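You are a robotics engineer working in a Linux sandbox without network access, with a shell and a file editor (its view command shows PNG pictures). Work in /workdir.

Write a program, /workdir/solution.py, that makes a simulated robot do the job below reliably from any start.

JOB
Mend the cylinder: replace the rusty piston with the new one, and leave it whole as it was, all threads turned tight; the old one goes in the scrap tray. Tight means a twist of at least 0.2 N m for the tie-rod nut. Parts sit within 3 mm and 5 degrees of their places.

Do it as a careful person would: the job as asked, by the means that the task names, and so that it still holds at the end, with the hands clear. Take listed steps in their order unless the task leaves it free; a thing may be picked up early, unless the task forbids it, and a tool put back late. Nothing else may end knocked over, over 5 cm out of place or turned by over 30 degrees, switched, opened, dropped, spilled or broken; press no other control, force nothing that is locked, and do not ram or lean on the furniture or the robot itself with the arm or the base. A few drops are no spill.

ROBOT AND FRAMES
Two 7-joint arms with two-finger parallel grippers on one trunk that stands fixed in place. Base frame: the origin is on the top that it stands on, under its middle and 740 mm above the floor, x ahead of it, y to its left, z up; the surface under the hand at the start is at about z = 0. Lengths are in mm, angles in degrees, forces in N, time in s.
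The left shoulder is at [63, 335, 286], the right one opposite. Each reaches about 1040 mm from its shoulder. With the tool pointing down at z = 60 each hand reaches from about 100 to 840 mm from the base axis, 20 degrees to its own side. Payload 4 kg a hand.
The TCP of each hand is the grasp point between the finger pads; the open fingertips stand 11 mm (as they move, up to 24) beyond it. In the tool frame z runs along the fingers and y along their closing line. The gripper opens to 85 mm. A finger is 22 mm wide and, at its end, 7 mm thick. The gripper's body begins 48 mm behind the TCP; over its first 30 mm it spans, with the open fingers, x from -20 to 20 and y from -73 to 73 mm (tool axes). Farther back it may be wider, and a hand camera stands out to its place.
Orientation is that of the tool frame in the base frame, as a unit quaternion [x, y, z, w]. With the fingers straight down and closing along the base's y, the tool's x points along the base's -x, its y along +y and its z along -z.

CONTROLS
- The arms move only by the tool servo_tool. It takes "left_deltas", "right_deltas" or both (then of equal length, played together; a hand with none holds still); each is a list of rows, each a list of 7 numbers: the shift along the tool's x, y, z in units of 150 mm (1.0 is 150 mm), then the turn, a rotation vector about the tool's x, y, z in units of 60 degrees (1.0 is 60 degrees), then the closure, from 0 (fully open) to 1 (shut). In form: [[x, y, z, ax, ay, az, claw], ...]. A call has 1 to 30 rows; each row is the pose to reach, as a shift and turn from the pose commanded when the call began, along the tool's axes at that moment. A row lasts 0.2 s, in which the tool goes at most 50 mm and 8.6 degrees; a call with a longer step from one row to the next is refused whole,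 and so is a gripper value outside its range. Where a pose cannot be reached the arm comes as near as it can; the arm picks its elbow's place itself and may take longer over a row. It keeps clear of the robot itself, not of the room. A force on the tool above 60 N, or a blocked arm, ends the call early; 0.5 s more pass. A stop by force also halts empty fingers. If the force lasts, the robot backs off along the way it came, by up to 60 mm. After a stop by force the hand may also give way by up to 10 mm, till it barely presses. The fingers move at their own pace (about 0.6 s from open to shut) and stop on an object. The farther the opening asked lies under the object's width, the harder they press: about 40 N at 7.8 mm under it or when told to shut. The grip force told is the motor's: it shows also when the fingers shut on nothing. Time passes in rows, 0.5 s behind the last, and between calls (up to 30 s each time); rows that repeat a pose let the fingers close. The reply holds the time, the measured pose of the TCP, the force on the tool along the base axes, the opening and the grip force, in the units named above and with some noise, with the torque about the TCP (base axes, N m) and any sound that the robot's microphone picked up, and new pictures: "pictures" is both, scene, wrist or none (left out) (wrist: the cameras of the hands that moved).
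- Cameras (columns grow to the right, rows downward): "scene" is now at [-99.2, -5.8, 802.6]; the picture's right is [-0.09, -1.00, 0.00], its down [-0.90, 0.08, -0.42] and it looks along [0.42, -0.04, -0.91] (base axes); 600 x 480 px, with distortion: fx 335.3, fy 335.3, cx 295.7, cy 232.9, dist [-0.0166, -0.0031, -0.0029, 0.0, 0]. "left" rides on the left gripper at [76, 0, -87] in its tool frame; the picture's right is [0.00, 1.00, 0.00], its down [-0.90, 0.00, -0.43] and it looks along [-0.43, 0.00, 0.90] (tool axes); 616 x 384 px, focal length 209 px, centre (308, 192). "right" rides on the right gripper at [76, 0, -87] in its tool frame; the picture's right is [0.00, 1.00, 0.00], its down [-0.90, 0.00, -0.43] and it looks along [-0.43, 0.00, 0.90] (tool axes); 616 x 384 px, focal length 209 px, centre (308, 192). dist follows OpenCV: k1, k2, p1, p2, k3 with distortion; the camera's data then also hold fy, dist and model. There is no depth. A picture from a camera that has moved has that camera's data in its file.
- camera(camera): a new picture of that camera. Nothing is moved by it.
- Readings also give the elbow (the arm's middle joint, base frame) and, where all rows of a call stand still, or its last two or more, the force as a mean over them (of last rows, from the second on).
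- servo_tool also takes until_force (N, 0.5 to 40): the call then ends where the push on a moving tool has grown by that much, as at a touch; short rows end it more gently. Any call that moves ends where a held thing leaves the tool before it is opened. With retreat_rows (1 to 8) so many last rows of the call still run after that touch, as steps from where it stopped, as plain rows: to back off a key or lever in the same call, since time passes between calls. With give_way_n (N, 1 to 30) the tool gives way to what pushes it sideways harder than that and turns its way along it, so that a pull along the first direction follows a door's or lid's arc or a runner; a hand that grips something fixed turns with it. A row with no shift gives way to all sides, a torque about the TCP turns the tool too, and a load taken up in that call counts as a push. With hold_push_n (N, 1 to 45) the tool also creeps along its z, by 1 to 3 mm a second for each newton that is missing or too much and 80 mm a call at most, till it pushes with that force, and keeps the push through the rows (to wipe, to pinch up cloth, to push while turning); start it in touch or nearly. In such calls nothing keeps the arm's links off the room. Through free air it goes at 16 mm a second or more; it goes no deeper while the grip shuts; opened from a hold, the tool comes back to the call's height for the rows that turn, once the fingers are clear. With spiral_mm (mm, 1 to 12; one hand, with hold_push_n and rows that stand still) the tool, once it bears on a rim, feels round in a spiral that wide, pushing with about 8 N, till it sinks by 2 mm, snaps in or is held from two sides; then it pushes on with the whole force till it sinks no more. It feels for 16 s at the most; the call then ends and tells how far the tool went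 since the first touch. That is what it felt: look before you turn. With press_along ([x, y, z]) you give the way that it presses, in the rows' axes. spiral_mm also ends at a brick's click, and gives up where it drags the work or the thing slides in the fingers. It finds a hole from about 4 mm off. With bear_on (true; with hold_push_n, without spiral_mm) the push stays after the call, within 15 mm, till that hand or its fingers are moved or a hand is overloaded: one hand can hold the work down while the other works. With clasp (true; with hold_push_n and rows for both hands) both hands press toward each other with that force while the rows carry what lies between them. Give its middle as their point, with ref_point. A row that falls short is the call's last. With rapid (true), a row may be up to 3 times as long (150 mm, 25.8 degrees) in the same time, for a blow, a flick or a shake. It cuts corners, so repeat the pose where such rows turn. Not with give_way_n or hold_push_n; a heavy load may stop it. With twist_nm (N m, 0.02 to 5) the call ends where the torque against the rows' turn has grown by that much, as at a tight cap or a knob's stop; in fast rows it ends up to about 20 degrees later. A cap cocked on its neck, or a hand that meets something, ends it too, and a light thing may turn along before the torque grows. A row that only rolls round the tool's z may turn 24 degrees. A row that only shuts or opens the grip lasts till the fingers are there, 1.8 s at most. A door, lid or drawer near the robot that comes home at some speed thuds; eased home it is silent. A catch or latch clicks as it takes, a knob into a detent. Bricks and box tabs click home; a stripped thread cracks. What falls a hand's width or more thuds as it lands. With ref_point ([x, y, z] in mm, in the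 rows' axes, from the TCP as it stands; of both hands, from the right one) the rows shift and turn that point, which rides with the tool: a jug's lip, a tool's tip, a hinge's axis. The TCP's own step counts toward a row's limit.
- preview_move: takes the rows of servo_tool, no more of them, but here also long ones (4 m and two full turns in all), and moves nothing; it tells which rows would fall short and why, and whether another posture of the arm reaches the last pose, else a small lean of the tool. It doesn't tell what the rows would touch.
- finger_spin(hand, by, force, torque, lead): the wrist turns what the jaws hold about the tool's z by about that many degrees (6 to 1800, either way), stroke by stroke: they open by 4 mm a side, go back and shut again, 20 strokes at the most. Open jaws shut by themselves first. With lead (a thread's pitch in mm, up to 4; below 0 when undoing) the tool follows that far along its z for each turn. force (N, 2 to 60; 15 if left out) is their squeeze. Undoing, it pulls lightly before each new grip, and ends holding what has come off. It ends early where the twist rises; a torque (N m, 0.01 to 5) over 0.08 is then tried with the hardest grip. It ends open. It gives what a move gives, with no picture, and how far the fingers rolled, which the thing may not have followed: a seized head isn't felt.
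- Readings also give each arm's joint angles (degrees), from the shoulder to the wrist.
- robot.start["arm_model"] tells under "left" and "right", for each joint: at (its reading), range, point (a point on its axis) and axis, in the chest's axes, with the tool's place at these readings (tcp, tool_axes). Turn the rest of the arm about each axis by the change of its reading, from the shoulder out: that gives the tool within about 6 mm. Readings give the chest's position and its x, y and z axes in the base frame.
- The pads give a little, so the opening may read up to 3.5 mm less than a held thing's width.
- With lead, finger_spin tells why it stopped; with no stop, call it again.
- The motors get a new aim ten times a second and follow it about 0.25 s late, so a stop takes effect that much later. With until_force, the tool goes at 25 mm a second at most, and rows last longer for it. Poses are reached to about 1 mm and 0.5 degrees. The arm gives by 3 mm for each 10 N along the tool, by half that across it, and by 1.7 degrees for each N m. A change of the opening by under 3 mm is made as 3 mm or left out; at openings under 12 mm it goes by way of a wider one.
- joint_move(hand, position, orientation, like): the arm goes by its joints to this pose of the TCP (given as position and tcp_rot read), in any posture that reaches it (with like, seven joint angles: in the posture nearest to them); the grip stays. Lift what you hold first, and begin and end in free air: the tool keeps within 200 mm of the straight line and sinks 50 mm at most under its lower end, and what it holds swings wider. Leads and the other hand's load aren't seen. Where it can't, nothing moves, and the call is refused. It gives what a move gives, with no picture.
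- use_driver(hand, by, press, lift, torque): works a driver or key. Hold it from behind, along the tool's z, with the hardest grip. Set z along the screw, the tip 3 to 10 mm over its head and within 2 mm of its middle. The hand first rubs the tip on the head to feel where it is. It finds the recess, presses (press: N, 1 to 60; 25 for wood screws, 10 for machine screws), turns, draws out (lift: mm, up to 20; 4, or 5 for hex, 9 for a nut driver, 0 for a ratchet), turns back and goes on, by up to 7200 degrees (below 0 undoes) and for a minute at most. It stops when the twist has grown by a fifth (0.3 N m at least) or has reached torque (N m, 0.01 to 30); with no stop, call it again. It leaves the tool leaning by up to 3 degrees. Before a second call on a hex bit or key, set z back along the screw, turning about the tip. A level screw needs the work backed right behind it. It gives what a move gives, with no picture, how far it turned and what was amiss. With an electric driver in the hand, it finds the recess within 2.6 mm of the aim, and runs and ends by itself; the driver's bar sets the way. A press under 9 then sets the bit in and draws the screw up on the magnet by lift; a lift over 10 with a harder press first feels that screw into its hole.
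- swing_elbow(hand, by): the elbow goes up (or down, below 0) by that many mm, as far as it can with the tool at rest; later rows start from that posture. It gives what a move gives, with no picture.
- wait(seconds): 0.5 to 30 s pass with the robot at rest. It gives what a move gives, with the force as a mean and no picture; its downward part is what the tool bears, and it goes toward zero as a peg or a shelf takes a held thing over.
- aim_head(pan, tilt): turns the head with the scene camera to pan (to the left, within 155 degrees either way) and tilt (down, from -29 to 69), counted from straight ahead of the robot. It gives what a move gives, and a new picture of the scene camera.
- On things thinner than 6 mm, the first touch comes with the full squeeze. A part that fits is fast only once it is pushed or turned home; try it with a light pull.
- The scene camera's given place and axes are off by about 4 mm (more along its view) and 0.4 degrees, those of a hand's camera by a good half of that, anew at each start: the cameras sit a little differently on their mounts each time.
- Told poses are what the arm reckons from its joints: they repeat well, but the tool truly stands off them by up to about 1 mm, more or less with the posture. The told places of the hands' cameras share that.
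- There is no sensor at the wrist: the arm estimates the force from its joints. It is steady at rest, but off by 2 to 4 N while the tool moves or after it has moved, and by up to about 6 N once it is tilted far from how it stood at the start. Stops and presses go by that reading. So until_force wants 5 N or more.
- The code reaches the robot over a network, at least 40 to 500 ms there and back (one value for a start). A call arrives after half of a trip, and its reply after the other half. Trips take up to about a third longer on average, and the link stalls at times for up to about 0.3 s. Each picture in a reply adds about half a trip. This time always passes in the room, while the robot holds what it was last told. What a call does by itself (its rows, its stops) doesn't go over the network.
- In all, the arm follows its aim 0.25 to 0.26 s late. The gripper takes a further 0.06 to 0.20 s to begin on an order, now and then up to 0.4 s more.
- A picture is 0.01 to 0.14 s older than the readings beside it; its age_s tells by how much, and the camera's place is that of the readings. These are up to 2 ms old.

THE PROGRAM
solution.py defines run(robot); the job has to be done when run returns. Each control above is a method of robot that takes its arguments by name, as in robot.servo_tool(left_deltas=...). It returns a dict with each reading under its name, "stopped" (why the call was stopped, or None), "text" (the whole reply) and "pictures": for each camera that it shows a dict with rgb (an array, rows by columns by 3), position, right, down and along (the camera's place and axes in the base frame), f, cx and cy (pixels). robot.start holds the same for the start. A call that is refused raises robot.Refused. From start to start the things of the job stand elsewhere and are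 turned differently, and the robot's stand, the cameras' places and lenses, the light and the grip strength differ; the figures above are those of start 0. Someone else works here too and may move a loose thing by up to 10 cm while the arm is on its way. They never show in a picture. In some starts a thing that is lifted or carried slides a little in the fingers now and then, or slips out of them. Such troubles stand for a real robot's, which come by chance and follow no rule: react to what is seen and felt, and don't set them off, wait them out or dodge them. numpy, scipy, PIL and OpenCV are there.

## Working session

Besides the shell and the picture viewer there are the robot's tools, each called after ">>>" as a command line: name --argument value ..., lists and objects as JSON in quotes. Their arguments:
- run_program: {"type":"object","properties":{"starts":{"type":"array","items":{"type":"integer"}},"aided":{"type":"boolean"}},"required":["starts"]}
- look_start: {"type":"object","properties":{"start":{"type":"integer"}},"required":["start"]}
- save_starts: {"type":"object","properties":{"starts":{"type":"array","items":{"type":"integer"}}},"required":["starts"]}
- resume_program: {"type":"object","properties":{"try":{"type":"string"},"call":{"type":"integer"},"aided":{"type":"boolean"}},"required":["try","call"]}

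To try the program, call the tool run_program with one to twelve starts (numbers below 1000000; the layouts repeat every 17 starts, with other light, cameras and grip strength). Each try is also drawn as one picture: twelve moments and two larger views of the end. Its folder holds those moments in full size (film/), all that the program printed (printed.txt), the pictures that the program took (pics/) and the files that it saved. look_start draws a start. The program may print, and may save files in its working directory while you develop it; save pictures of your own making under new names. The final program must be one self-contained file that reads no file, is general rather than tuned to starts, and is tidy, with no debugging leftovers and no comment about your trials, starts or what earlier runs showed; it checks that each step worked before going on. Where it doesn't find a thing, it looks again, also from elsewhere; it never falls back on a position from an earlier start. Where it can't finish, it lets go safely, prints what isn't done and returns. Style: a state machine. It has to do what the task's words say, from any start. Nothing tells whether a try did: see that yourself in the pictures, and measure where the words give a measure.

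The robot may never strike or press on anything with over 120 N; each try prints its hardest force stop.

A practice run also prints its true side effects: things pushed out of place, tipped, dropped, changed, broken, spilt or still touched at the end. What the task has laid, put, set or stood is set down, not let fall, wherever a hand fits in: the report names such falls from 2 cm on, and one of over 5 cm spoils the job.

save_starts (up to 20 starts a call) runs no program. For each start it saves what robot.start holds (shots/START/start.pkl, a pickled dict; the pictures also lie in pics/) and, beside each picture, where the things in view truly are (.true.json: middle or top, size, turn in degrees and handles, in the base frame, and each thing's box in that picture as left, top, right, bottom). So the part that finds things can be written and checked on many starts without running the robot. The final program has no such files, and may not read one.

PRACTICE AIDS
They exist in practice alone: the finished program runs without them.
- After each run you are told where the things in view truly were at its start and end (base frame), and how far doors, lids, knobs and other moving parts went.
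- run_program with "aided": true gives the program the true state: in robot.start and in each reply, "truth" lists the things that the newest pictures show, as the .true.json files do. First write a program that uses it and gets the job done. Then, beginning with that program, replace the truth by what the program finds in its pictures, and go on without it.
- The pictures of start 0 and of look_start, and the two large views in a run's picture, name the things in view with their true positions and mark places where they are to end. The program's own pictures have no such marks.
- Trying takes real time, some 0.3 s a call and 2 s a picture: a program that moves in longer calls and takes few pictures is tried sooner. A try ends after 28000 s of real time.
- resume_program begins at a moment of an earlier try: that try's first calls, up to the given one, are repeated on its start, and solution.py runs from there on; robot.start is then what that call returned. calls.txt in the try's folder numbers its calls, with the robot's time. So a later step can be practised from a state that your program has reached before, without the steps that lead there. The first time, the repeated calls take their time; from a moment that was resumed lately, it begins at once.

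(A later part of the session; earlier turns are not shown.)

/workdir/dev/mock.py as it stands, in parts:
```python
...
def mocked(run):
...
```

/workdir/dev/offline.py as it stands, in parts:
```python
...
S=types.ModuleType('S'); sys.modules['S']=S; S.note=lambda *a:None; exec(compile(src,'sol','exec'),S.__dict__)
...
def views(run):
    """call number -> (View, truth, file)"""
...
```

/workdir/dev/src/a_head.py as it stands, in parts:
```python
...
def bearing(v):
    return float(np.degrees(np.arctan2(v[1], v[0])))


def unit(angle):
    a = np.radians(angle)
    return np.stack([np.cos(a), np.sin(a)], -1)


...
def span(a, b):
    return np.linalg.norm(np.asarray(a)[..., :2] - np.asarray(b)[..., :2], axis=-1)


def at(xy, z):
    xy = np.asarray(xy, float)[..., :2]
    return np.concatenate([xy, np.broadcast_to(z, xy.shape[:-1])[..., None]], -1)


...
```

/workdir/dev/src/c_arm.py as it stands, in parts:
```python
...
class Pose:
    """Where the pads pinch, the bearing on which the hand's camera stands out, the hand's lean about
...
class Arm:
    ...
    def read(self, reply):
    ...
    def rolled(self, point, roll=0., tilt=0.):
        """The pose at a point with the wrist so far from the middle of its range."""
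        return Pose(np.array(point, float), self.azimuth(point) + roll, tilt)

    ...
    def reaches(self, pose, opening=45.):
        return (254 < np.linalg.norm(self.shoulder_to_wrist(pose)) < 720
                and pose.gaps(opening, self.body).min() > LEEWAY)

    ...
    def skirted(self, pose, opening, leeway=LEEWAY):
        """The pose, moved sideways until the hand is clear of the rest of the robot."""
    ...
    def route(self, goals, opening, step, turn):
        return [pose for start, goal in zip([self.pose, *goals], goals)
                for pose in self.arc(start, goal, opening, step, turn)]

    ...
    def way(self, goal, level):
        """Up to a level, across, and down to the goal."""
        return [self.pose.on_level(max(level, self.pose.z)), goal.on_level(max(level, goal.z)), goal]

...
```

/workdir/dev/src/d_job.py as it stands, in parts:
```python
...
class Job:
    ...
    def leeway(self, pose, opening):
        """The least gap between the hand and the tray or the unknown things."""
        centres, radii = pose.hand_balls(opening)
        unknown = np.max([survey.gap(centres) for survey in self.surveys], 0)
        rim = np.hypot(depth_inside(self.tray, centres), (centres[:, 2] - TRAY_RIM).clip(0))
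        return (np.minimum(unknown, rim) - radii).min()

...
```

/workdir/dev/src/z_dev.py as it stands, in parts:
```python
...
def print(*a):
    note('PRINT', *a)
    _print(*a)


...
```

```bash
cd /workdir; sed -n 400,790p dev/src/d_job.py
```

```text
    def fetch(self, part, puts, picks=None):
        """Picks a loose part up, following it if it is moved. Gives the pose at which to put it."""
        arm, kind = self.arm, part.kind
        top, opening = part.foot + kind.height, kind.width + 20
        for _ in range(6):
            pick, put = self.plan(part, puts, picks and picks())
            askew, close = pick.heading - part.port, top + 30 + 2 * max(0, -pick.tilt)
            arm.move(*arm.way(pick.on_level(close + 60), TRAVEL), opening=opening)
            if self.follow(part) > 12:
                continue
            arm.move(Pose(at(part.xy, close), part.port + askew, pick.tilt))
            if self.follow(part) > 3:
                continue
            self.lower_round(part, Pose(at(part.xy, pick.z), part.port + askew, pick.tilt), opening)
            self.close_on(part)
            self.lift(part, part.foot + 15)
            return put
        raise Hindered(f'the {part.name} does not keep still')

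    def carry_to(self, pose):
        self.arm.move(pose.on_level(CARRY + self.held.kind.grip))

    def bring_over(self, pose):
        """Carries the held part over its place and checks how it sits. Gives the pose that suits that."""
        part = self.held
        self.carry_to(pose)
        offsets = sight_hold(self.arm.look(), part.kind)
        note('hold', offsets)
        if offsets is not None and abs(offsets).max() < 2:
            askew = np.degrees((offsets[0, 0] - offsets[-1, 0]) / ROD_SPACING)
            return Pose(pose.point - at(offsets[:, 0].mean() / 2 * unit(pose.heading), 0), pose.heading - askew, pose.tilt)
        part.regrasps += 1
        if part.regrasps % 3:
            raise Hindered(f'the {part.name} has slid in the fingers')
        return pose

    def let_go(self, place, foot):
        arm, part = self.arm, self.held
        arm.grip(part.kind.width + 10)
        self.held, part.place, part.xy, part.foot = None, place, arm.pose.point[:2], foot
        arm.slide(foot + part.kind.height + 25)

    def put_down(self, pose, place=Place.BENCH):
        """Stands the held part on the bench or in the tray."""
        arm, part = self.arm, self.held
        self.carry_to(pose)
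        arm.slide(pose.z + 45)
        if arm.feel(pose.z + 14, 5, 9):
            self.blocked.append(pose.point[:2])
            raise Hindered(f'something is in the way of the {part.name}')
        if not arm.feel(0.):
            raise Hindered(f'the {part.name} did not come to stand')
        self.let_go(place, pose.z - part.kind.grip)

    def insert(self, pose, mouth, deep):
        """Lowers the held part onto the cylinder, trying round about if it stays higher than deep."""
        arm = self.arm
        for shift in [(0, 0), (1.2, 0), (-1.2, 0), (0, 1.2), (0, -1.2), (2.4, 0), (-2.4, 0)]:
            over = Pose(at(pose.point[:2] + turned(shift, pose.heading), mouth + 5), pose.heading, pose.tilt)
            arm.slide(over.z)
            arm.settle(over, .45)
            touched = arm.feel(pose.z - 6)
            if touched and arm.pose.z > deep:
                touched = arm.feel(pose.z - 6, 1, 10)
            if touched and arm.pose.z < deep:
                return
            mouth = max(mouth, arm.pose.z) if arm.pose.z < mouth + 3 else arm.pose.z
        raise Hindered(f'the {self.held.name} does not go on')

    # ------------------------------------------------------------ turning nuts

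    def roll_to(self, nut, heading, undone, opening):
        """The steps that roll the hand about a nut's axis."""
        start = nut.grasp(self.arm.aim.heading, nut.undone)
        poses = [start] + line(start, nut.grasp(heading, undone), turn=7.5 if nut.tilt else 13.)
        return [(pose, opening) for pose in poses]

    def regrip(self, nut, heading):
        arm = self.arm
        if abs(arm.aim.heading - heading) > 2:
            steps = self.roll_to(nut, heading, nut.undone, NUT.width + 9)
            arm.play([(steps[0][0], arm.opening)] + steps + steps[-1:])
        self.close_on(nut)

    def wind(self, nut, heading, **options):
        """Turns the gripped nut with the hand to a heading. Gives whether it met a twist."""
        arm, start = self.arm, self.arm.aim.heading
        stopped = arm.play(self.roll_to(nut, heading, nut.undone + heading - start, arm.opening), **options)
        nut.undone += arm.aim.heading - start
        return stopped

    def caught(self):
        """Whether the thread holds the gripped nut against a light pull."""
        return self.arm.feel(self.arm.aim.z + 8, 1.5)

    def tighten(self, nut):
        """Turns a nut on as hard as the pads can. Gives whether it then withstands a fresh grip."""
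        self.regrip(nut, nut.high)
        self.wind(nut, nut.high - 75, twist_nm=3 * TIGHT)
        self.regrip(nut, nut.high)
        return self.wind(nut, nut.high - 35, twist_nm=TIGHT)

    # ------------------------------------------------------------ the states

    def survey(self):
        """Clears the view and finds the cylinder, the tray and the new piston roughly."""
        for arm in sorted(self.arms, key=lambda a: -a.side * a.pose.point[1]):
            arm.park()
        self.arm = None
        pan, tilt = [(0, 69), (0, 55), (40, 65), (-40, 65)][self.failures % 4]
        scene = View(self.robot.aim_head(pan=pan, tilt=tilt)['pictures']['scene'])
        views = self.overviews = [scene] + [arm.look() for arm in self.arms]
        for arm, view in zip(self.arms, views[1:]):
            arm.glare = (np.min(view.picture['rgb'], -1) > 235).mean()
        self.guesses = [xy for view in views for xy in cylinder_guesses(view)]
        self.tray = next((tray for tray in map(tray_outline, views) if tray is not None), None)
        pistons = piston_guesses(views)
        if not self.guesses or not pistons or self.tray is None:
            raise Hindered('the cylinder, the new piston and the tray are not all in sight')
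        self.new = Part('new piston', PISTON, Place.BENCH, pistons[0], 0.)

    def measure(self):
        """Looks at the cylinder from several sides, to place it exactly and to true the hand's camera."""
        guess = self.guesses.pop(0)

        def strain(arm):
            def tilt(xy, z):
                return next((abs(t) for t in TILTS if arm.reaches(arm.rolled(at(xy, z), 0, t))), 60)
            return (3 * max(tilt(xy, NUT.seat + NUT.grip) for xy in guess + 50 * unit(np.arange(0, 360, 45)))
                    + tilt(self.tray.mean(0), PISTON.grip) + tilt(self.new.xy, PISTON.grip)
                    + abs(span(guess, arm.base) - 420) / 30 + 300 * arm.glare)

        self.use(min(self.arms, key=strain))
        arm = self.arm
        overview = self.look_from(guess, 320)
        seen = overview and sight_tie_nuts(overview, guess)
        if not seen:
            raise Hindered('the cylinder is not there')
        arm.straighten()
        views = [self.look_from(seen[0], 240)]
        for roll in (-120, -40, 40, 120):
            pose = arm.skirted(arm.rolled(at(seen[0], TRAVEL), roll), WIDE)
            if arm.can([pose], WIDE):
                arm.move(pose)
                views.append(arm.look())
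        mount, centre, turn, misfit = calibrate(views, *seen)
        port = port_bearing([view.remounted(mount) for view in views], centre, turn, HEAD.seat)
        note('calibrated', mount, centre, turn, misfit, port)
        if misfit > .6 or port is None:
            raise Hindered('the cylinder does not look as it should')
        arm.mount, self.main, self.centre, self.turn, self.port = mount, arm, centre, turn, port
        self.nuts = [Nut('nut', NUT, Place.CYLINDER, xy, NUT.seat, rod=xy) for xy in corners(centre, turn)]
        self.head = Part('head', HEAD, Place.CYLINDER, centre, HEAD.seat, port)
        self.old = Part('rusty piston', PISTON, Place.CYLINDER, centre, PISTON.seat)
        self.surveys = [Survey(view, centre, self.columns(), self.tray) for view in self.overviews + [overview]]

    def remove_nut(self):
        self.use(self.main)
        arm, nut = self.arm, next(nut for nut in self.nuts if nut.place is Place.CYLINDER)
        if self.head.spot is None:
            self.head.spot = self.plan(self.head, lambda pick: self.bench_puts(self.head, pick.tilt))[1].point[:2]
        if nut.low is None:
            self.plan_strokes(nut)
        put = next(self.bench_puts(nut, nut.tilt), None)
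        if put is None:
            raise Hindered('there is no room for a nut')
        self.lower_round(nut, nut.grasp(nut.low, nut.undone), NUT.width + 9)
        while True:
            self.regrip(nut, nut.low)
            self.wind(nut, nut.high)
            if nut.undone > THREAD - 300 and not self.caught():
                break
            if nut.undone > THREAD + 1500:
                nut.undone = THREAD / 2
                raise Hindered('a nut does not come off')
        nut.undone = THREAD
        self.lift(nut, ROD_TOP + 12)
        self.put_down(put)

    def remove_head(self):
        self.use(self.main)
        pick, put = self.plan(self.head, lambda grasp: self.bench_puts(self.head, grasp.tilt))
        self.lower_round(self.head, pick, HEAD.width + 13)
        self.close_on(self.head)
        self.lift(self.head, PISTON.seat + PISTON.height + 4)
        self.put_down(put)
        self.head.port += put.heading - pick.heading

    def scrap_piston(self):
        arm, old = self.arm, self.old
        if old.place is Place.CYLINDER:
            pick, put = self.plan(old, lambda grasp: self.tray_puts(grasp.tilt))
            self.lower_round(old, pick, PISTON.width + 20)
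            self.close_on(old)
            self.lift(old, ROD_TOP + 4)
        else:
            put = self.fetch(old, lambda grasp: self.tray_puts(grasp.tilt))
        for _ in range(4):
            self.carry_to(put)
            tray = tray_outline(arm.look())
            if tray is None:
                raise Hindered('the tray is not where it was')
            note('tray depth', depth_inside(tray, put.point))
            self.tray = tray
            if depth_inside(tray, put.point) > PISTON.radius + 15:
                return self.put_down(put, Place.TRAY)
            put = next(self.tray_puts(put.tilt), put)
        raise Hindered('the piston can not be brought over the tray')

    def fit_piston(self):
        self.use(self.main)
        new, seated = self.new, PISTON.seat + PISTON.grip
        put = self.fetch(new, lambda grasp: self.reachable(self.poses_at(self.centre, seated, [grasp.tilt]), new))
        self.insert(self.bring_over(put), ROD_TOP + PISTON.grip, seated + 8)
        self.let_go(Place.CYLINDER, PISTON.seat)

    def fit_head(self):
        self.use(self.main)
        head, seated = self.head, HEAD.seat + HEAD.grip

        def puts(grasp):
            heading = grasp.heading + self.port - head.port
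            return self.reachable([Pose(at(self.centre, seated), heading + 360 * k, grasp.tilt)
                                   for k in range(-2, 3)], head)

        put = self.bring_over(self.fetch(head, puts))
        self.insert(put, PISTON.seat + PISTON.height + HEAD.grip, seated + 5)
        self.let_go(Place.CYLINDER, HEAD.seat)
        head.port, head.spot = self.port, None

    def fit_nut(self):
        self.use(self.main)
        arm, nut = self.arm, min(self.nuts, key=lambda nut: nut.tightened)
        start = nut.grasp(nut.high, nut.undone)
        if nut.place is Place.CYLINDER:
            self.lower_round(nut, start, NUT.width + 9)
            self.close_on(nut)
        else:
            self.fetch(nut, lambda grasp: [start], lambda: self.poses_at(nut.xy, nut.foot + NUT.grip, [nut.tilt]))
            self.insert(self.bring_over(start), ROD_TOP + NUT.grip, ROD_TOP + NUT.grip + 3)
        if nut.undone >= THREAD:
            self.take(nut)
            nut.undone = THREAD - 300
            self.wind(nut, nut.low)
            nut.undone += 300
            if not self.caught():
                nut.undone = THREAD
                raise Hindered('a nut does not take the thread')
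            arm.load, self.held, nut.place, nut.xy, nut.foot = None, None, Place.CYLINDER, nut.rod, NUT.seat
        while True:
            self.regrip(nut, nut.high)
            near_seat = nut.undone < SEATED + nut.high - nut.low
            twisted = self.wind(nut, nut.low, twist_nm=TIGHT if near_seat else 3 * TIGHT)
            if twisted and nut.undone < SEATED and self.tighten(nut):
                break
            if nut.undone < -1000:
                nut.undone = 0.
                raise Hindered('a nut does not get tight')
        note('tight', nut.undone)
        nut.undone, nut.tightened = 0., nut.tightened + 1
        arm.grip(NUT.width + 9)
        arm.slide(TRAVEL)

    def inspect(self):
        """Checks that the rusty piston is in the tray, and the head and the nuts are where they were."""
        self.use(self.main)
        old, view = self.old, self.look_from(self.old.xy, 200)
        if view and not old.lean and not self.sight(old, view, old.xy, TRAY_FLOOR, 20):
            old.place = Place.LOST
            raise Hindered('the rusty piston is not where it was put')
        view = self.look_from(self.centre, TRAVEL + 20)
        seen = sight_nuts(view, self.centre, NUT.seat, 60)
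        note('nuts', [span(xy, corners(self.centre, self.turn)).min() for xy in seen])
        for nut in self.nuts:
            if not any(span(xy, nut.rod) < 2 for xy in seen):
                nut.tightened = 1
                raise Hindered('a nut does not show on its seat')
        port = port_bearing([view], self.centre, self.turn, HEAD.seat)
        note('port', port)
        if port is not None and abs(wrap(port - self.port)) > 5:
            raise Hindered('the port of the head points the wrong way')
        self.inspected = True

    def search(self):
        """Looks for a part that was dropped or moved."""
        part = next(part for part in self.parts if part.place is Place.LOST)
        for near, reach, least in self.suspects(part):
            self.use(next((arm for arm in (self.main, self.helper) if 150 < span(near, arm.base) < 700), self.main))
            if self.examine(part, near, reach, least):
                return
        raise Hindered(f'the {part.name} is not to be found')

    def retrieve(self):
        """Brings a part that is astray to a free spot, stood up if the hand has room to turn it."""
        part = next(part for part in self.parts if part.place is Place.ASTRAY)
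        step = 180 if part.lean % 180 else 30
        ways = dict.fromkeys([(min(part.lean, 94.), step), (0., step), (0., step if part.kind is PISTON else 30)])
        for arm, (turn, step) in product((self.main, self.helper), ways):
            self.use(arm)
            with suppress(OutOfReach):
                pick, put = self.plan_righting(part, turn, step)
                break
        else:
            raise Hindered(f'neither hand gets at the {part.name}')
        note('righting', part.lean, turn, pick.values, put.values)
        part.place, kind = Place.LOST, part.kind
        self.misses.append(part.xy)
        self.lower_round(part, pick, kind.width + 17)
        arm.grip(0. if part.lean == 180 else kind.width - 10)
        if not 11 < arm.width < kind.width + 10:
            raise Hindered(f'the fingers missed the {part.name}')
        self.misses.pop()
        self.lift(part, PISTON.seat + PISTON.height + 4 if span(part.xy, self.centre) < 60 else part.foot + 15)
        self.put_down(put, Place.LOST)

    # ------------------------------------------------------------ the machine

    def next_state(self):
        if self.main is None:
            return State.MEASURE if self.guesses and self.new else State.SURVEY
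        if any(part.place is Place.LOST for part in self.parts):
            return State.SEARCH
        if any(part.place is Place.ASTRAY for part in self.parts):
            return State.RETRIEVE
        if self.new.place is not Place.CYLINDER:
            if any(nut.place is Place.CYLINDER for nut in self.nuts):
                return State.REMOVE_NUT
            if self.head.place is Place.CYLINDER:
                return State.REMOVE_HEAD
        if self.old.place is not Place.TRAY:
            return State.SCRAP_PISTON
        if self.new.place is not Place.CYLINDER:
            return State.FIT_PISTON
        if self.head.place is not Place.CYLINDER:
            return State.FIT_HEAD
        if any(nut.tightened < 2 for nut in self.nuts):
            return State.FIT_NUT
        return State.DONE if self.inspected else State.INSPECT

    def recover(self):
        """Leaves the hand empty and clear of the work."""
        arm, part = self.arm, self.held
        if arm is None:
            return
        if part and arm.load:
            arm.rise(CARRY + part.kind.grip)
            put = next(self.bench_puts(part, round(arm.aim.tilt)), None)
            if put is None:
                raise Hindered(f'there is no room for the {part.name}')
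            self.put_down(put, Place.LOST)
        elif part:
            self.held, part.place, part.xy = None, Place.LOST, arm.pose.point[:2]
        arm.grip(max(arm.width + 9, arm.opening))
        arm.rise(TRAVEL)

    def attempt(self, step):
        """Runs a step. Gives whether it worked."""
        try:
            step()
            return True
        except (Hindered, Dropped, self.robot.Refused) as trouble:
            print(f'{step.__name__}: {trouble}')
            if isinstance(trouble, OutOfReach) and trouble.part.place in (Place.BENCH, Place.TRAY):
                trouble.part.place = Place.ASTRAY
            self.failures += 1
            return False

    def run(self):
        state = State.SURVEY
        for _ in range(MOST_STEPS):
            note('STATE', state.name)
            if not self.attempt(getattr(self, state.name.lower())):
                any(self.attempt(self.recover) for _ in range(3))
            elif state not in (State.SURVEY, State.SEARCH, State.RETRIEVE):
                self.failures = 0
            state = self.next_state()
            if state is State.DONE or self.failures >= MOST_FAILURES or self.held:
                break
        if self.arm:
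            self.attempt(self.arm.park)
        print('The cylinder is mended.' if state is State.DONE else f'Not done: {state.name}')


def run(robot):
    Job(robot).run()
```

```bash
cd /workdir; cat dev/src/z_dev.py dev/src/z_drop.py; for f in dev/sm.sh dev/nt.sh dev/lg.sh dev/pic.py dev/offline.py dev/mock.py; do echo "=== $f"; cat $f; done; nproc; ls runs | tail -30
```

```text
# ---------------------------------------------------------------- development only
import json as _json, traceback as _tb
np.set_printoptions(precision=2, suppress=True, linewidth=250)
_log = open('log.txt', 'w', buffering=1)
_print = print


def note(*a):
    if not a: return
    _print('#', *[round(float(x), 2) if isinstance(x, float) else str(x).replace('\n', '') for x in a], file=_log)


def print(*a):
    note('PRINT', *a)
    _print(*a)


class _Proxy:
    def __init__(s, robot):
        s.r, s.start, s.Refused, s.n, s.hand, s.truth = robot, robot.start, robot.Refused, 0, 'left', open('truth.jsonl', 'w', buffering=1)

    def __getattr__(s, name):
        def call(**kw):
            s.n += 1
            s.hand = kw.get('hand') or next((k[:-7] for k in kw if k.endswith('_deltas')), s.hand)
            if kw.get('camera') in ('left', 'right'): s.hand = kw['camera']
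            rows = kw.get(s.hand + '_deltas')
            args = ' '.join(f'{k}={v}' for k, v in kw.items() if not k.endswith('_deltas') and k not in ('position', 'orientation', 'like', 'hand'))
            if rows: args += f' n={len(rows)} o={85 * (1 - rows[-1][6]):.0f}'
            try:
                r = getattr(s.r, name)(**kw)
            except s.Refused as e:
                _print(s.n, name, args, 'REFUSED', e, file=_log); raise
            h = s.hand
            extra = ' | '.join(l for l in r['text'].split('\n') if not l.startswith(('time_s', 'left_', 'right_', 'chest', 'head pan', h + ' joints allow', 'stopped')))
            if name == 'preview_move':
                _print(s.n, 'preview', h[0], args, ('SHORT ' + extra[:150]) if 'would fall short' in r['text'] else 'ok', file=_log)
            elif name == 'camera' or h + '_position' not in r:
                _print(s.n, name, args, file=_log)
            else:
                A = Rotation.from_quat(r[h + '_tcp_rot']).as_matrix()
                p = np.array(r[h + '_position']) + PINCH * A[:, 2]
                e = Rotation.from_matrix(A @ FLIP).as_euler('ZXY', degrees=True)
                _print(s.n, f"t{r['time_s']}", name[:5], h[0], args, 'p %.1f %.1f %.1f h%.1f t%.1f c%.1f' % (*p, e[0], -e[2], e[1]), 'F', *r[h + '_ft_force'], 'Mz', r[h + '_moment'][2],
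                       'w', r[h + '_grip_width'], r[h + '_grip_force'], 'q', *[int(q) for q in r[h + '_joint angles']], (r['stopped'] or '')[:40], extra[:200], file=_log)
            if r.get('pictures'):
                T = [t for t in r.get('truth', []) if any(k in t['name'] for k in ('nut', 'head', 'piston', 'tray'))]
                _print(_json.dumps(dict(n=s.n, cam=list(r['pictures']), truth=T)), file=s.truth)
                if T: _print('  T', '; '.join('%s %s y%s t%s' % (t['name'].replace('tie-rod ', '').replace('cylinder ', '').replace(' piston', ''), ','.join('%g' % x for x in t.get('centre', t.get('top'))), t.get('yaw'), t.get('tilt')) for t in T), file=_log)
            return r
        return call


_run, _look = run, Arm.look


def _logged_look(self):
    view = _look(self)
    _print(_json.dumps(dict(n=self.robot.n, pose=self.pose.values.tolist(), width=self.width, mount=list(self.mount), position=list(view.picture['position']))), file=self.robot.truth)
    return view


Arm.look = _logged_look


def run(robot):
    try:
        _run(_Proxy(robot))
    except Exception:
        note(_tb.format_exc().replace('\n', ' || '))
        _print(_tb.format_exc()[-600:])


def _yaws(job):
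    r = job.robot.camera(camera=job.arm.name)
    out = []
    for nut in job.nuts:
        T = [t for t in r.get('truth', []) if 'nut' in t['name'] and span(t['centre'], nut.rod) < 5]
        out.append(T[0].get('yaw') if T else None)
    return out


_inspect, _fit_nut = Job.inspect, Job.fit_nut


def _fit_nut_logged(self):
    _fit_nut(self)
    if min(n.tightened for n in self.nuts) >= 1 and len({n.tightened for n in self.nuts}) == 1 and 'truth' in self.robot.start:
        self.look_from(self.centre, TRAVEL + 20)
        note('yaws', *_yaws(self))


def _inspect_checked(self):
    if 'truth' in self.robot.start and not getattr(self, 'spun', False):
        self.spun = True
        arm = self.arm
        for nut in self.nuts:
            if nut.tilt == 0:
                self.lower_round(nut, nut.grasp((nut.high + nut.low) / 2, 0), NUT.width + 9)
                r = self.robot.finger_spin(hand=arm.name, by=60, force=40, torque=.25)
                arm.read(r); arm.aim, arm.opening = arm.pose, NUT.width + 9
                arm.grip(NUT.width + 9)
                arm.slide(TRAVEL)
        self.look_from(self.centre, TRAVEL + 20)
        note('spun', *_yaws(self))
    _inspect(self)


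Job.inspect, Job.fit_nut = _inspect_checked, _fit_nut_logged


# ---- deliberate drops, to practise the recovery
_play = Arm.play
_state = {}


def _dropping_play(self, steps, **options):
    if not _state:
        _state.update(rng=np.random.default_rng(int(self.robot.start['pictures']['left']['rgb'].sum())), left=dict(QUOTA))
    rng, kind = _state['rng'], self.load and ('piston' if self.load < 20 else 'nut' if self.load < 28 else 'head')
    moving = kind and span(steps[0][0].point, steps[-1][0].point) > 30
    if kind and not options and _state['left'][kind] > 0 and rng.random() < (CHANCE[kind] if moving else CHANCE[kind] / 8) and self.pose.z > 130:
        _state['left'][kind] -= 1
        k = int(rng.integers(0, len(steps)))
        note('DROP', kind)
        hold = steps[-1][1]
        steps = [(p, o if i < k else self.load + 15) for i, (p, o) in enumerate(steps[:k + 4])]
        steps += steps[-1:] * 2 + [(steps[-1][0], hold)] * 4
    return _play(self, steps, **options)


Arm.play = _dropping_play

_next = Job.next_state


def _next_state(self):
    state = _next(self)
    if _state and not any(_state['left'].values()) and state not in (State.SEARCH, State.RETRIEVE):
        return State.DONE
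    return state


Job.next_state = _next_state
MOST_FAILURES = 6
=== dev/sm.sh
#!/bin/bash
# sm.sh batch : the notes of each run
for r in /workdir/runs/$1_*; do echo "== $(basename $r) L$(( ${r##*start} % 17 ))"; grep '^#' $r/log.txt | sed -E 's/^# //; s/STATE (REMOVE_|FIT_)?//; s/calibrated \[[^]]*\] \[[^]]*\] [^ ]* /cal /; s/PRINT [A-Z_]*:/!!/; s/(\.[0-9])[0-9]+/\1/g; s/np.float64//g; s/  */ /g; s/\[ /[/g; s/\[\[/[/; s/\]\]/]/; s/SURVEY|MEASURE//' | tr '\n' ' ' | cut -c1-${W:-900}; echo; done
=== dev/nt.sh
#!/bin/bash
# nt.sh run [from to] : notes with call numbers
awk -v a=${2:-0} -v b=${3:-99999} '/^[0-9]/{n=$1} /^#/&&n>=a&&n<=b{print n,$0}' $1/log.txt | sed -E 's/ # / /; s/(\.[0-9]{2})[0-9]+/\1/g; s/np.float64//g; s/array//g; s/<Place\.([A-Z]*): [0-9]>/\1/g; s/  */ /g; s/\[ /[/g; s/\. / /g; s/\.\]/]/g; s/\.,/,/g' | cut -c1-${W:-200}
=== dev/lg.sh
#!/bin/bash
# lg.sh run from to [q] : log lines of calls from..to
awk -v a=$2 -v b=$3 '/^[0-9]/{n=$1} n>=a&&n<=b' $1/log.txt | sed -E 's/servo ([lr]) /\1/; s/stopped in row ([0-9]+) \((left|right) hand\): the (torque|force).*/STOP\1 \3/; s/until_force/uf/; s/twist_nm/tw/; s/; scrap tray.*//; s/ t0;/;/g; s/\.0\b//g; s/camera camera=/cam /' | if [ -z "$4" ]; then sed -E 's/ q( -?[0-9]+){7}//'; else cat; fi | cut -c1-${W:-230}
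=== dev/pic.py
# pic.py run call... : the pictures of those log calls side by side in /tmp/a.png
import sys; exec(open('/workdir/dev/offline.py').read())
V=views(sys.argv[1]); ims=[]
for k in sys.argv[2:]:
    im=cv2.imread(V[int(k)][0]); im=cv2.resize(im,(616,384)); cv2.putText(im,k,(5,20),0,.7,(0,255,0),2); ims.append(im)
while len(ims)%2: ims.append(0*ims[0])
cv2.imwrite('/tmp/a.png',np.vstack([np.hstack(ims[i:i+2]) for i in range(0,len(ims),2)]))
=== dev/offline.py
import sys, pickle, time; sys.path.insert(0,'/workdir/dev')
from data import *
src=''.join(open('/workdir/dev/src/'+f).read() for f in ('a_head.py','b_see.py','b_lie.py','c_arm.py','d_job.py'))
import types
S=types.ModuleType('S'); sys.modules['S']=S; S.note=lambda *a:None; exec(compile(src,'sol','exec'),S.__dict__)
np.set_printoptions(precision=2, suppress=True, linewidth=200)
import cv2
def views(run):
    """call number -> (View, truth, file)"""
    f=[p for p in pics(run) if not os.path.basename(p).startswith('000')]
    L=[json.loads(l) for l in open(run+'/truth.jsonl')]
    cams=[l for l in L if 'cam' in l]; poses={l['n']:l for l in L if 'pose' in l}
    assert len(f)==len(cams),(len(f),len(cams))
    out={}
    for p,c in zip(f,cams):
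        out[c['n']]=(p,c['truth'],poses.get(c['n']))
    return out
def view(entry):
    p,T,q=entry
    if q is None: return S.View(load(p))
    v=np.array(q['pose']); d=load(p); d['position']=q.get('position',d['position']); return S.View(d,np.array(q['mount']),S.Pose(v[:3],*v[3:]),q['width'])
def tr(entry,name): return [t for t in entry[1] if name in t['name']]
=== dev/mock.py
exec(open('/workdir/dev/offline.py').read())
class Mock:
    class Refused(Exception): pass
    def __init__(s): s.start=pickle.load(open('/workdir/shots/100/start.pkl','rb')); s.n=0
    def preview_move(s,**k): s.n+=1; return dict(text='ok')
def mockjob(run,main=None):
    V=views(run); k=[k for k in sorted(V) if 'scene' in V[k][0]][0]
    T=V[k][1]; j=S.Job(Mock()); j.scene=view(V[k])
    g=lambda n:[np.array(t.get('centre',t.get('top')),float) for t in T if n in t['name']]
    j.centre=np.mean(g('nut'),0)[:2]; j.turn=0.; j.port=180.
    j.tray=S.tray_outline(j.scene)
    j.nuts=[S.Nut('nut',S.NUT,S.Place.CYLINDER,xy,S.NUT.seat,rod=xy) for xy in S.corners(j.centre,0)]
    j.head=S.Part('head',S.HEAD,S.Place.CYLINDER,j.centre,S.HEAD.seat,180. if j.centre[0]>180 else 0.)
    j.port=j.head.port
    j.old=S.Part('rusty piston',S.PISTON,S.Place.CYLINDER,j.centre,S.PISTON.seat)
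    j.new=S.Part('new piston',S.PISTON,S.Place.BENCH,g('new')[0][:2],0.) if g('new') else None
    return j
def mocked(run):
    j=mockjob(run); V=views(run); ks=sorted(V)
    j.overviews=[view(V[k]) for k in ks[:4]]
    if j.new is None:
        j.new=S.Part('new piston',S.PISTON,S.Place.BENCH,S.piston_guesses(j.overviews[:3])[0],0.)
    j.arm=j.main=j.arms[int('right' in V[ks[3]][0])]
    j.surveys=[S.Survey(v,j.centre,j.columns(),j.tray) for v in j.overviews]
    return j
2
019_start69
019_start70
019_start71
019_start73
019_start74
019_start75
019_start76
019_start77
019_start78
019_start79
019_start80
021_start0
022_start68
022_start69
022_start74
022_start75
022_start81
022_start82
022_start83
022_start84
023_start85
023_start87
023_start88
023_start91
024_start85
024_start88
024_start89
024_start90
024_start91
024_start92
```

```bash
cd /workdir; for r in 85 88 89 90 91; do echo "=== $r"; W=170 dev/nt.sh runs/024_start$r | grep -v tint | head -40; done
```

```text
=== 85
 STATE SURVEY
9 STATE MEASURE
28 calibrated [-1.2 3 -4.44 -0.1 0.02 0.03] [254.29 -110.58] 0.06 0.13 -179.94
28 STATE REMOVE_NUT
68 DROP nut
69 PRINT remove_nut: the part has slipped out of the fingers
71 STATE SEARCH
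80 examine [326.87 -110.5 ] 3 []
80 astray 0.26 [289.17 -48.26 3.26] ((74.13), -174.72)
90 changes (0.07, ([173, 66])) (0.06, ([137, 135])) (0.2, ([464, -81]))
90 examine [464 -81] 0 []
99 examine [173 66] 3 []
99 astray 0.0 None False
108 examine [137 135] 3 []
108 astray 0.12 [150.31 94.22 0.52] ((0.59), 93.07)
117 examine [348.26 -76.37] 3 []
117 astray 0.26 [295.95 -51.93 1.7 ] ((72.81), 87.13)
126 examine [330.9 -174.86] 3 []
126 astray 0.28 [295.73 -169.63 0.74] ((74.09), -90.17)
135 examine [254.29 -110.58] 3 []
135 astray 0.26 [210.69 -57.28 16 ] ((5.15), -40.01)
144 examine [271.66 -12.1 ] 3 []
144 astray 0.24 [216.16 -50.27 0 ] ((90.91), -87.00)
154 examine [236.93 -209.06] 3 []
154 astray 0.27 [290.2 -164.72 5.68] ((73.91), 94.83)
163 examine [177.69 -46.3 ] 3 []
163 astray 0.25 [211.88 -51.75 3.08] ((73.80), 88.62)
172 examine [160.32 -144.78] 3 []
172 astray 0.23 [217.4 -168.19 0 ] ((73.91), -100.78)
172 PRINT search: the nut is not to be found
174 STATE SEARCH
183 examine [326.87 -110.5 ] 3 []
183 astray 0.27 [288.68 -48.37 3.15] ((73.92), -175.54)
193 changes (0.09, ([149, 573])) (0.06, ([182, 474])) (0.08, ([137, 132])) (0.08, ([179, 51])) (0.06, ([113, 177])) (0.2, ([464, -81]))
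193 examine [464 -81] 0 []
202 examine [137 132] 3 []
202 astray 0.12 [154.93 87.42 2.18] ((1.42), -133.33)
212 examine [179 51] 3 []
212 astray 0.0 None False
221 examine [182 474] 3 []
=== 88
 STATE SURVEY
9 STATE MEASURE
28 calibrated [0.15 -3.23 3.6 -0.25 -0.22 -0.08] [253.98 38.6 ] 0.21 0.12 -179.79
28 STATE REMOVE_NUT
69 DROP nut
70 PRINT remove_nut: the part has slipped out of the fingers
72 STATE SEARCH
81 examine [314.41 134.94] 3 []
81 astray 0.27 [294.37 105.76 0.17] ((2.50), 92.02)
91 changes (0.28, ([371, 291])) (0.23, ([371, 288]))
91 examine [371 291] 0 []
100 examine [271.34 137.08] 3 []
100 astray 0.31 [215.91 91.59 4.76] ((74.18), -85.68)
109 examine [215.91 91.59] 3 []
109 astray 0.23 [218.93 104.69 0.98] ((74.11), -177.14)
119 examine [347.95 72.81] 3 []
119 astray 0.26 [296.91 102.27 0 ] ((0.07), -65.01)
128 examine [253.98 38.6 ] 3 []
128 astray 0.2 [292.21 101.64 0 ] ((177.69), 61.83)
137 examine [177.37 102.88] 3 []
137 astray 0.22 [216.12 102.25 0 ] ((179.42), 101.52)
147 examine [330.58 -25.67] 3 []
147 astray 0.24 [295.6 -21.38 1.94] ((74.02), -85.01)
156 examine [160.01 4.4 ] 3 []
156 astray 0.23 [216.16 -23.29 3.66] ((178.41), -166.09)
166 examine [236.61 -59.88] 3 []
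166 astray 0.23 [215.73 -21.76 0 ] ((90.00), 83.74)
166 PRINT search: the nut is not to be found
168 STATE SEARCH
177 examine [314.41 134.94] 3 []
177 astray 0.26 [293.95 106.07 0 ] ((2.61), 89.70)
187 changes (0.28, ([371, 291])) (0.2, ([59, -501])) (0.07, ([245, -552])) (0.23, ([371, 288]))
187 examine [371 291] 0 []
196 examine [59 -501] 3 []
196 astray 0.0 None False
205 examine [245 -552] 3 []
205 astray 0.16 [198.56 -539.95 4 ] ((75.25), -89.06)
214 examine [330.58 102.88] 3 []
214 astray 0.23 [280.12 96.86 8.01] ((0.24), 143.89)
223 examine [236.61 137.08] 3 []
=== 89
 STATE SURVEY
9 STATE MEASURE
28 calibrated [1.93 1.46 -3.03 0.13 -0.5 -0.2 ] [254.26 -110.46] 0.04 0.22 -179.96
28 STATE REMOVE_NUT
75 STATE REMOVE_NUT
112 DROP nut
113 PRINT remove_nut: the part has slipped out of the fingers
115 STATE SEARCH
124 examine [220.23 -229.95] 3 []
124 astray 0.27 [226.98 -268.33 3.8 ] ((90.12), -42.26)
134 changes (0.13, ([221, -273])) (0.29, ([218, -258]))
137 examine [218 -258] 1 []
146 examine [236.9 -208.94] 3 []
146 astray 0.29 [224.7 -264.77 0.5 ] ((1.47), 153.14)
155 examine [160.29 -144.67] 3 []
155 astray 0.23 [220.02 -135.74 89.47] ((74.51), -88.19)
164 examine [330.87 -174.74] 3 []
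164 astray 0.26 [295.76 -176.27 0.86] ((2.10), 122.43)
173 examine [254.26 -110.46] 3 []
173 astray 0.21 [205.92 -54.77 12.4 ] ((1.93), -111.62)
182 examine [177.66 -46.19] 3 []
182 astray 0.23 [211.69 -50.85 0 ] ((73.01), 90.99)
191 examine [348.23 -76.26] 3 []
191 astray 0.25 [295.48 -51.86 0 ] ((71.61), 89.25)
200 examine [271.63 -11.98] 3 []
200 astray 0.25 [215.24 -49.72 0 ] ((91.38), -90.13)
200 PRINT search: the nut is not to be found
202 STATE SEARCH
212 examine [220.23 -229.95] 3 []
212 astray 0.24 [226.39 -269.62 1.45] ((90.33), -41.85)
222 changes (0.13, ([221, -273])) (0.29, ([218, -258]))
225 examine [218 -258] 1 []
234 examine [271.63 -208.94] 3 []
234 astray 0.31 [227.34 -267.65 0 ] ((1.47), -166.64)
243 examine [227.34 -267.65] 3 []
243 astray 0.28 [226.58 -269.23 1.18] ((74.05), 151.23)
252 examine [177.66 -174.74] 3 []
252 astray 0.22 [216.03 -170.89 6.27] ((89.72), -86.68)
261 examine [254.26 -110.46] 3 []
261 astray 0.24 [210.71 -57.12 16 ] ((1.24), -47.45)
=== 90
 STATE SURVEY
9 STATE MEASURE
28 calibrated [1.01 -2.47 -4.56 0.23 0.08 0.12] [254.37 -160.78] -0.13 0.14 179.87
28 STATE REMOVE_NUT
69 DROP nut
70 PRINT remove_nut: the part has slipped out of the fingers
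72 STATE SEARCH
81 examine [265.63 -94.05] 3 []
81 astray 0.3 [264.18 -59.11 3.87] ((91.56), -60.15)
90 examine [264.18 -59.11] 3 []
90 astray 0.61 [261.81 -57.06 1.74] ((179.77), 72.59)
90 STATE RETRIEVE
92 righting 180.0 94.0 [261.81 -57.06 26.74 132.6 -32 0 ] [170.37 -52.78 21 228.29 62 0 ]
103 STATE SEARCH
113 examine [170.44 -52.47] 3 []
113 astray 0.34 [164.51 -63.5 0.56] ((90.49), -131.68)
122 examine [164.51 -63.5 ] 3 []
122 astray 0.29 [164.04 -62.94 0 ] ((90.35), -129.71)
131 changes (0.23, ([164, -60])) (0.09, ([251, -606])) (0.29, ([161, -78])) (0.15, ([146, -57])) (0.09, ([104, 123])) (0.09, ([101, 180])) (0.09, ([269, 144]))
140 examine [161 -78] 3 []
140 astray 0.31 [164.62 -64.3 0 ] ((88.12), -133.82)
140 STATE RETRIEVE
142 righting 88.13 0.0 [159.08 -70.07 17 46.18 0 0 ] [206.37 -28.78 21 -55.92 0 0 ]
150 DROP nut
151 PRINT retrieve: the part has slipped out of the fingers
153 STATE SEARCH
162 examine [206.15 -28.63] 3 []
162 astray 0.49 [239.01 -26.25 0 ] ((75.30), 97.42)
162 STATE RETRIEVE
170 righting 75.3 75.3 [238.01 -18.58 17 97.43 -22 0 ] [374.37 55.22 21 -29.22 53.3 0 ]
175 DROP nut
176 PRINT retrieve: the part has slipped out of the fingers
178 STATE SEARCH
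187 examine [337.87 40.57] 3 []
187 astray 0.35 [327.07 5.6 0.01] ((90.15), -9.36)
197 examine [327.07 5.6 ] 3 []
197 astray 0.32 [327.02 6.64 0 ] ((90.84), -14.13)
206 changes (0.09, ([317, 15])) (0.11, ([101, 231])) (0.1, ([104, 123])) (0.1, ([101, 180])) (0.09, ([428, -48]))
215 examine [101 231] 3 []
215 astray 0.0 None False
=== 91
 STATE SURVEY
9 STATE MEASURE
28 calibrated [-2.23 2.63 0.61 0.09 0.1 0.03] [204.05 38.84] -0.23 0.32 179.77
28 STATE REMOVE_NUT
74 STATE REMOVE_NUT
112 DROP nut
113 PRINT remove_nut: the part has slipped out of the fingers
115 STATE SEARCH
124 examine [148.62 88.15] 3 [(([73.86, 32.22]), 0.0, 0.0, BENCH)]
124 astray 0.24 [160.67 100.62 0.06] ((1.42), -49.71)
134 changes (0.06, ([53, 45]))
143 examine [53 45] 3 []
143 astray 0.46 [53.73 26.5 0 ] ((90.05), 113.74)
143 STATE RETRIEVE
147 PRINT retrieve: neither hand gets at the nut
149 STATE RETRIEVE
155 PRINT retrieve: neither hand gets at the nut
157 STATE RETRIEVE
163 PRINT retrieve: neither hand gets at the nut
165 STATE RETRIEVE
171 PRINT retrieve: neither hand gets at the nut
173 STATE RETRIEVE
179 PRINT retrieve: neither hand gets at the nut
184 PRINT Not done: RETRIEVE
```

```bash
cd /workdir; cat > /tmp/t4.py <<'E'
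exec(open('/workdir/dev/mock.py').read())
for run,xy in [('runs/024_start88',(371,291)),('runs/024_start85',(464,-81)),('runs/024_start89',(218,-258))]:
    j=mocked(run); print(run,j.main.name,j.centre)
    for arm in j.arms:
        j.arm=arm; arm.pose=S.Pose(np.array([280., 540. * arm.side, 390.]), 0.)
        print(' ',arm.name,'leeway now',j.leeway(arm.pose,66), 'span',S.span(xy,arm.base))
        xy=np.array(xy,float); inward=S.unit(S.bearing(j.centre-xy))
        for shift,z in [(0,135.),(50,170.),(100,200.),(150,230.)]:
            above=arm.skirted(arm.rolled(S.at(xy+shift*inward,z)),66).point
            for roll in (-100,0,100):
                pose=arm.rolled(above,roll,0); way=arm.way(pose,170)
                L=[j.leeway(p,66) for p in arm.route(way,66,50,15)]
                print('   ',shift,roll,arm.reaches(pose,66),np.round(L).astype(int))
E
python3 /tmp/t4.py
```

```text
runs/024_start88 right [254.  39.]
  left leeway now 150.6759971738979 span 313.43579884882325
    0 -100 True [151 119  93  64  44  33  23  17  16  16]
    0 0 True [151 128 104  76  49  40  28   0 -16 -16]
    0 100 True [151 119  92  71  49  35  23  17  20  20]
    50 -100 True [151 118  91  64  44  32  26  25  17  17]
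    50 0 True [151 125 104  76  49  39  28   0 -19 -19]
    50 100 True [151 118  93  71  49  38  32  24  17  17]
    100 -100 True [151 125  98  70  58  40  29  25  20  45  45]
    100 0 True [151 125 104  83  71  53  40  29  24  18  18]
    100 100 True [151 125 104  83  62  44  39  21  23  41  41]
    150 -100 True [151 124  95  73  57  46  40  33  18  47  76  76]
    150 0 True [151 128 103  80  74  59  52  35  44  44  44]
    150 100 True [151 124 102  79  61  55  35  25  44  55  55]
  right leeway now 99.0 span 694.5228577951916
    0 -100 True [ 99  91  83  75  68  60  52  44  36  28  20  13   5  -3 -11 -11 -11 -13 -14 -14 -14 -19 -22 -22 -30 -37 -45 -22 -17 -17]
    0 0 True [ 99  91  83  75  68  60  52  44  36  28  20  13   5  -3 -11 -11 -11 -13 -14 -14 -14 -19 -22 -22 -30 -37 -45 -22  14  14]
    0 100 True [ 99  91  83  75  68  60  52  44  36  28  20  13   5  -3 -11 -11 -11 -13 -14 -14 -14 -19 -22 -22 -30 -37 -45 -22  23  23]
    50 -100 True [ 99  91  82  74  65  57  48  40  31  23  14   6  -3 -11 -11 -11 -14 -14 -14 -15 -22 -22 -27 -36 -22 -17 -10 -10]
    50 0 True [ 99  91  82  74  65  57  48  40  31  23  14   6  -3 -11 -11 -11 -14 -14 -14 -15 -22 -22 -27 -36 -22 -15  17  17]
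    50 100 True [ 99  91  82  74  65  57  48  40  31  23  14   6  -3 -11 -11 -11 -14 -14 -14 -15 -22 -22 -27 -36 -22 -10  25  25]
    100 -100 True [ 99  91  83  75  67  59  52  44  36  28  20  12   4  -4 -11 -11 -11 -14 -14  -3 -14 -13  -1  11  22  22]
    100 0 True [ 99  91  83  75  67  59  52  44  36  28  20  12   4  -4 -11 -11 -11 -14 -14  -6   1  -7  -4  11  32  32]
    100 100 True [ 99  91  83  75  67  59  52  44  36  28  20  12   4  -4 -11 -11 -11 -14 -14  -4 -12 -16  -1  21  45  45]
    150 -100 True [ 99  92  84  77  70  63  55  48  41  34  26  19  12   4  -3 -10 -11  10  15   8  14  40  44  44]
    150 0 True [ 99  92  84  77  70  63  55  48  41  34  26  19  12   4  -3 -10 -11 -11  10  21  14  40  52  52]
    150 100 True [ 99  92  84  77  70  63  55  48  41  34  26  19  12   4  -3 -10 -11  13  23   8  14  43  76  76]
runs/024_start85 left [ 254. -111.]
  left leeway now 99.0 span 576.3132828592449
    0 -100 True [ 99  88  77  66  55  44  33  22  11   0 -11 -11 -11 -14 -14 -19 -22 -28 -39 -50 -41 -41]
    0 0 True [ 99  88  77  66  55  44  33  22  11   0 -11 -11 -11 -14 -14 -19 -22 -28 -39 -50 -41 -46]
    0 100 True [ 99  88  77  66  55  44  33  22  11   0 -11 -11 -11 -14 -14 -19 -22 -28 -39 -50 -41 -46]
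    50 -100 True [ 99  88  77  66  55  44  33  22  11   0 -11 -11 -11 -14 -14 -19 -22 -28 -26 -11   7   7]
    50 0 True [ 99  88  77  66  55  44  33  22  11   0 -11 -11 -11 -14 -14 -19 -22 -28 -26 -16 -11 -11]
    50 100 True [ 99  88  77  66  55  44  33  22  11   0 -11 -11 -11 -14 -14 -19 -22 -28 -26 -16  -7  -7]
    100 -100 True [ 99  89  79  69  59  49  39  29  19   9  -1 -11 -11 -11 -14 -10  -7  12  31  59  59]
    100 0 True [ 99  89  79  69  59  49  39  29  19   9  -1 -11 -11 -11 -14  -6  -1  12  17  38  38]
    100 100 True [ 99  89  79  69  59  49  39  29  19   9  -1 -11 -11 -11  -5  -4  -1  12  14  34  34]
    150 -100 True [ 99  91  82  74  65  57  48  40  32  23  15   6  -2 -10  11  20  28  49  73 107 107]
    150 0 True [ 99  91  82  74  65  57  48  40  32  23  15   6  -2 -10  -3  20  28  49  59  92  92]
    150 100 True [99 91 82 74 65 57 48 40 32 23 15  6 -2  5 22 21 28 49 50 80 80]
  right leeway now 99.0 span 474.57033198462796
    0 -100 True [ 99  83  68  52  36  20  10  -8 -11 -14 -14 -22 -30 -45 -41 -42]
    0 0 True [ 99  83  68  52  36  20   5  -8 -11 -14 -14 -22 -30 -45 -41 -46]
    0 100 True [ 99  83  68  52  36  20   5 -11 -11 -14 -14 -22 -30 -45 -41 -41]
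    50 -100 True [ 99  82  65  48  31  14   1  -8  -7 -11 -22 -19 -10  -1  -1]
    50 0 True [ 99  82  65  48  31  14   1   7   2  -6 -11 -19 -10 -21 -21]
    50 100 True [ 99  82  65  48  31  14   3  -5 -14 -14 -22 -19  -5   7   7]
    100 -100 True [99 83 67 52 36 20  4  3 19 14 22 22 44 44]
    100 0 True [99 83 67 52 36 20  4 13 20 16 22 19 30 30]
    100 100 True [99 83 67 52 36 20 10 10  7  4 17 37 59 59]
    150 -100 True [99 84 70 55 41 26 15 28 43 57 59 92 92]
    150 0 True [99 84 70 55 41 26 12 25 43 57 54 80 80]
    150 100 True [ 99  84  70  55  41  26  21  34  33  54  82 107 107]
runs/024_start89 left [ 254. -111.]
  left leeway now 99.0 span 608.8579473079086
    0 -100 True [ 99  91  83  75  66  58  50  42  34  26  18   9   1  -7 -11 -11 -11 -14 -14 -14 -17  -5  31  47  82  85  67  24  24]
    0 0 True [ 99  91  83  75  66  58  50  42  34  26  18   9   1  -7 -11 -11 -11 -14 -14 -14 -17  -7  17  38  71  53  49  51  51]
    0 100 True [ 99  91  83  75  66  58  50  42  34  26  18   9   1  -7 -11 -11 -11 -14 -14 -14  -5  -5  14  28  41  77  78  59  59]
    50 -100 True [ 99  90  81  72  62  53  44  35  26  16   7  -2 -11 -11 -11 -14 -14 -14 -13  11  41  77 103 103  60  60]
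    50 0 True [ 99  90  81  72  62  53  44  35  26  16   7  -2 -11 -11 -11 -14 -14 -14 -13   8  33  58  95  81  86  86]
    50 100 True [ 99  90  81  72  62  53  44  35  26  16   7  -2 -11 -11 -11 -14 -14 -10  -6  11  10  35  72 104  95  95]
    100 -100 True [ 99  90  82  73  64  56  47  39  30  21  13   4  -5 -11 -11 -11   1  10  32  61 100 123 101 101]
    100 0 True [ 99  90  82  73  64  56  47  39  30  21  13   4  -5 -11 -11  -9  -8   8  26  59  83 122 115 115]
    100 100 True [ 99  90  82  73  64  56  47  39  30  21  13   4  -5 -11 -11  -2   9  12  32  29  60 100 123 123]
    150 -100 True [ 99  91  83  75  67  59  51  43  35  27  19  11   3  -5  -5  20  26  52  88 113  83  83]
    150 0 True [ 99  91  83  75  67  59  51  43  35  27  19  11   3  -5   9  10  21  52  76 110 115 115]
    150 100 True [ 99  91  83  75  67  59  51  43  35  27  19  11   3   6   9  26  31  52  49  86 115 115]
  right leeway now 99.0 span 173.63179432350518
    0 -100 False [99 75 50 35 23 22 13 22 40 51 51]
    0 0 False [99 75 50 28 33 24 13 34 64 59 59]
    0 100 False [99 75 50 34 37 24  8 41 66 51 51]
    50 -100 True [99 77 55 34 29 24 27 27 17 49 81 81]
    50 0 True [99 77 55 33 28 36 14 20 53 84 95 95]
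    50 100 True [99 77 55 33 30 20 14 27 60 92 87 87]
    100 -100 True [ 99  82  64  47  30  17  17  35  55  55  86 114 114]
    100 0 True [ 99  82  64  47  30  25  17  25  49  87 113 118 118]
    100 100 True [ 99  82  64  47  30  13  13  38  58  92 119  82  82]
    150 -100 True [ 99  84  70  55  41  26  15  44  73  77 104 115 115]
    150 0 True [ 99  84  70  55  41  26  12  43  73  71 108 111 111]
    150 100 True [ 99  84  70  55  41  26  34  57  73  98 117  73  73]
```

```bash
cd /workdir; python3 - <<'E'
exec(open('/workdir/dev/offline.py').read())
ims=[]
for run,k in [('runs/024_start88',89),('runs/024_start85',88),('runs/024_start89',132),('runs/024_start91',132)]:
    V=views(run); k=max(n for n in V if n<=k+1 and 'scene' in V[n][0]); print(run,k,[(t['name'],t.get('centre'),t.get('tilt')) for t in V[k][1] if 'nut' in t['name']])
    ims.append(cv2.imread(V[k][0]))
cv2.imwrite('/tmp/a.png',np.vstack([np.hstack(ims[:2]),np.hstack(ims[2:])]))
E
```

```text
runs/024_start88 89 [('tie-rod nut', [223.0, 70.0, 108.0], 0), ('tie-rod nut', [223.0, 8.0, 108.0], 0), ('tie-rod nut', [367.0, 284.0, 11.0], 74), ('tie-rod nut', [285.0, 8.0, 108.0], 0)]
runs/024_start85 88 [('tie-rod nut', [223.0, -80.0, 108.0], 0), ('tie-rod nut', [223.0, -142.0, 108.0], 0), ('tie-rod nut', [463.0, -74.0, 14.0], 180), ('tie-rod nut', [285.0, -142.0, 108.0], 0)]
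runs/024_start89 132 [('tie-rod nut', [223.0, -80.0, 108.0], 0), ('tie-rod nut', [223.0, -268.0, 14.0], 180), ('tie-rod nut', [122.0, -146.0, 14.0], 0), ('tie-rod nut', [285.0, -142.0, 108.0], 0)]
runs/024_start91 132 [('tie-rod nut', [173.0, 70.0, 108.0], 0), ('tie-rod nut', [53.0, 27.0, 12.0], 90), ('tie-rod nut', [323.0, 111.0, 14.0], 0), ('tie-rod nut', [235.0, 8.0, 108.0], 0)]
```

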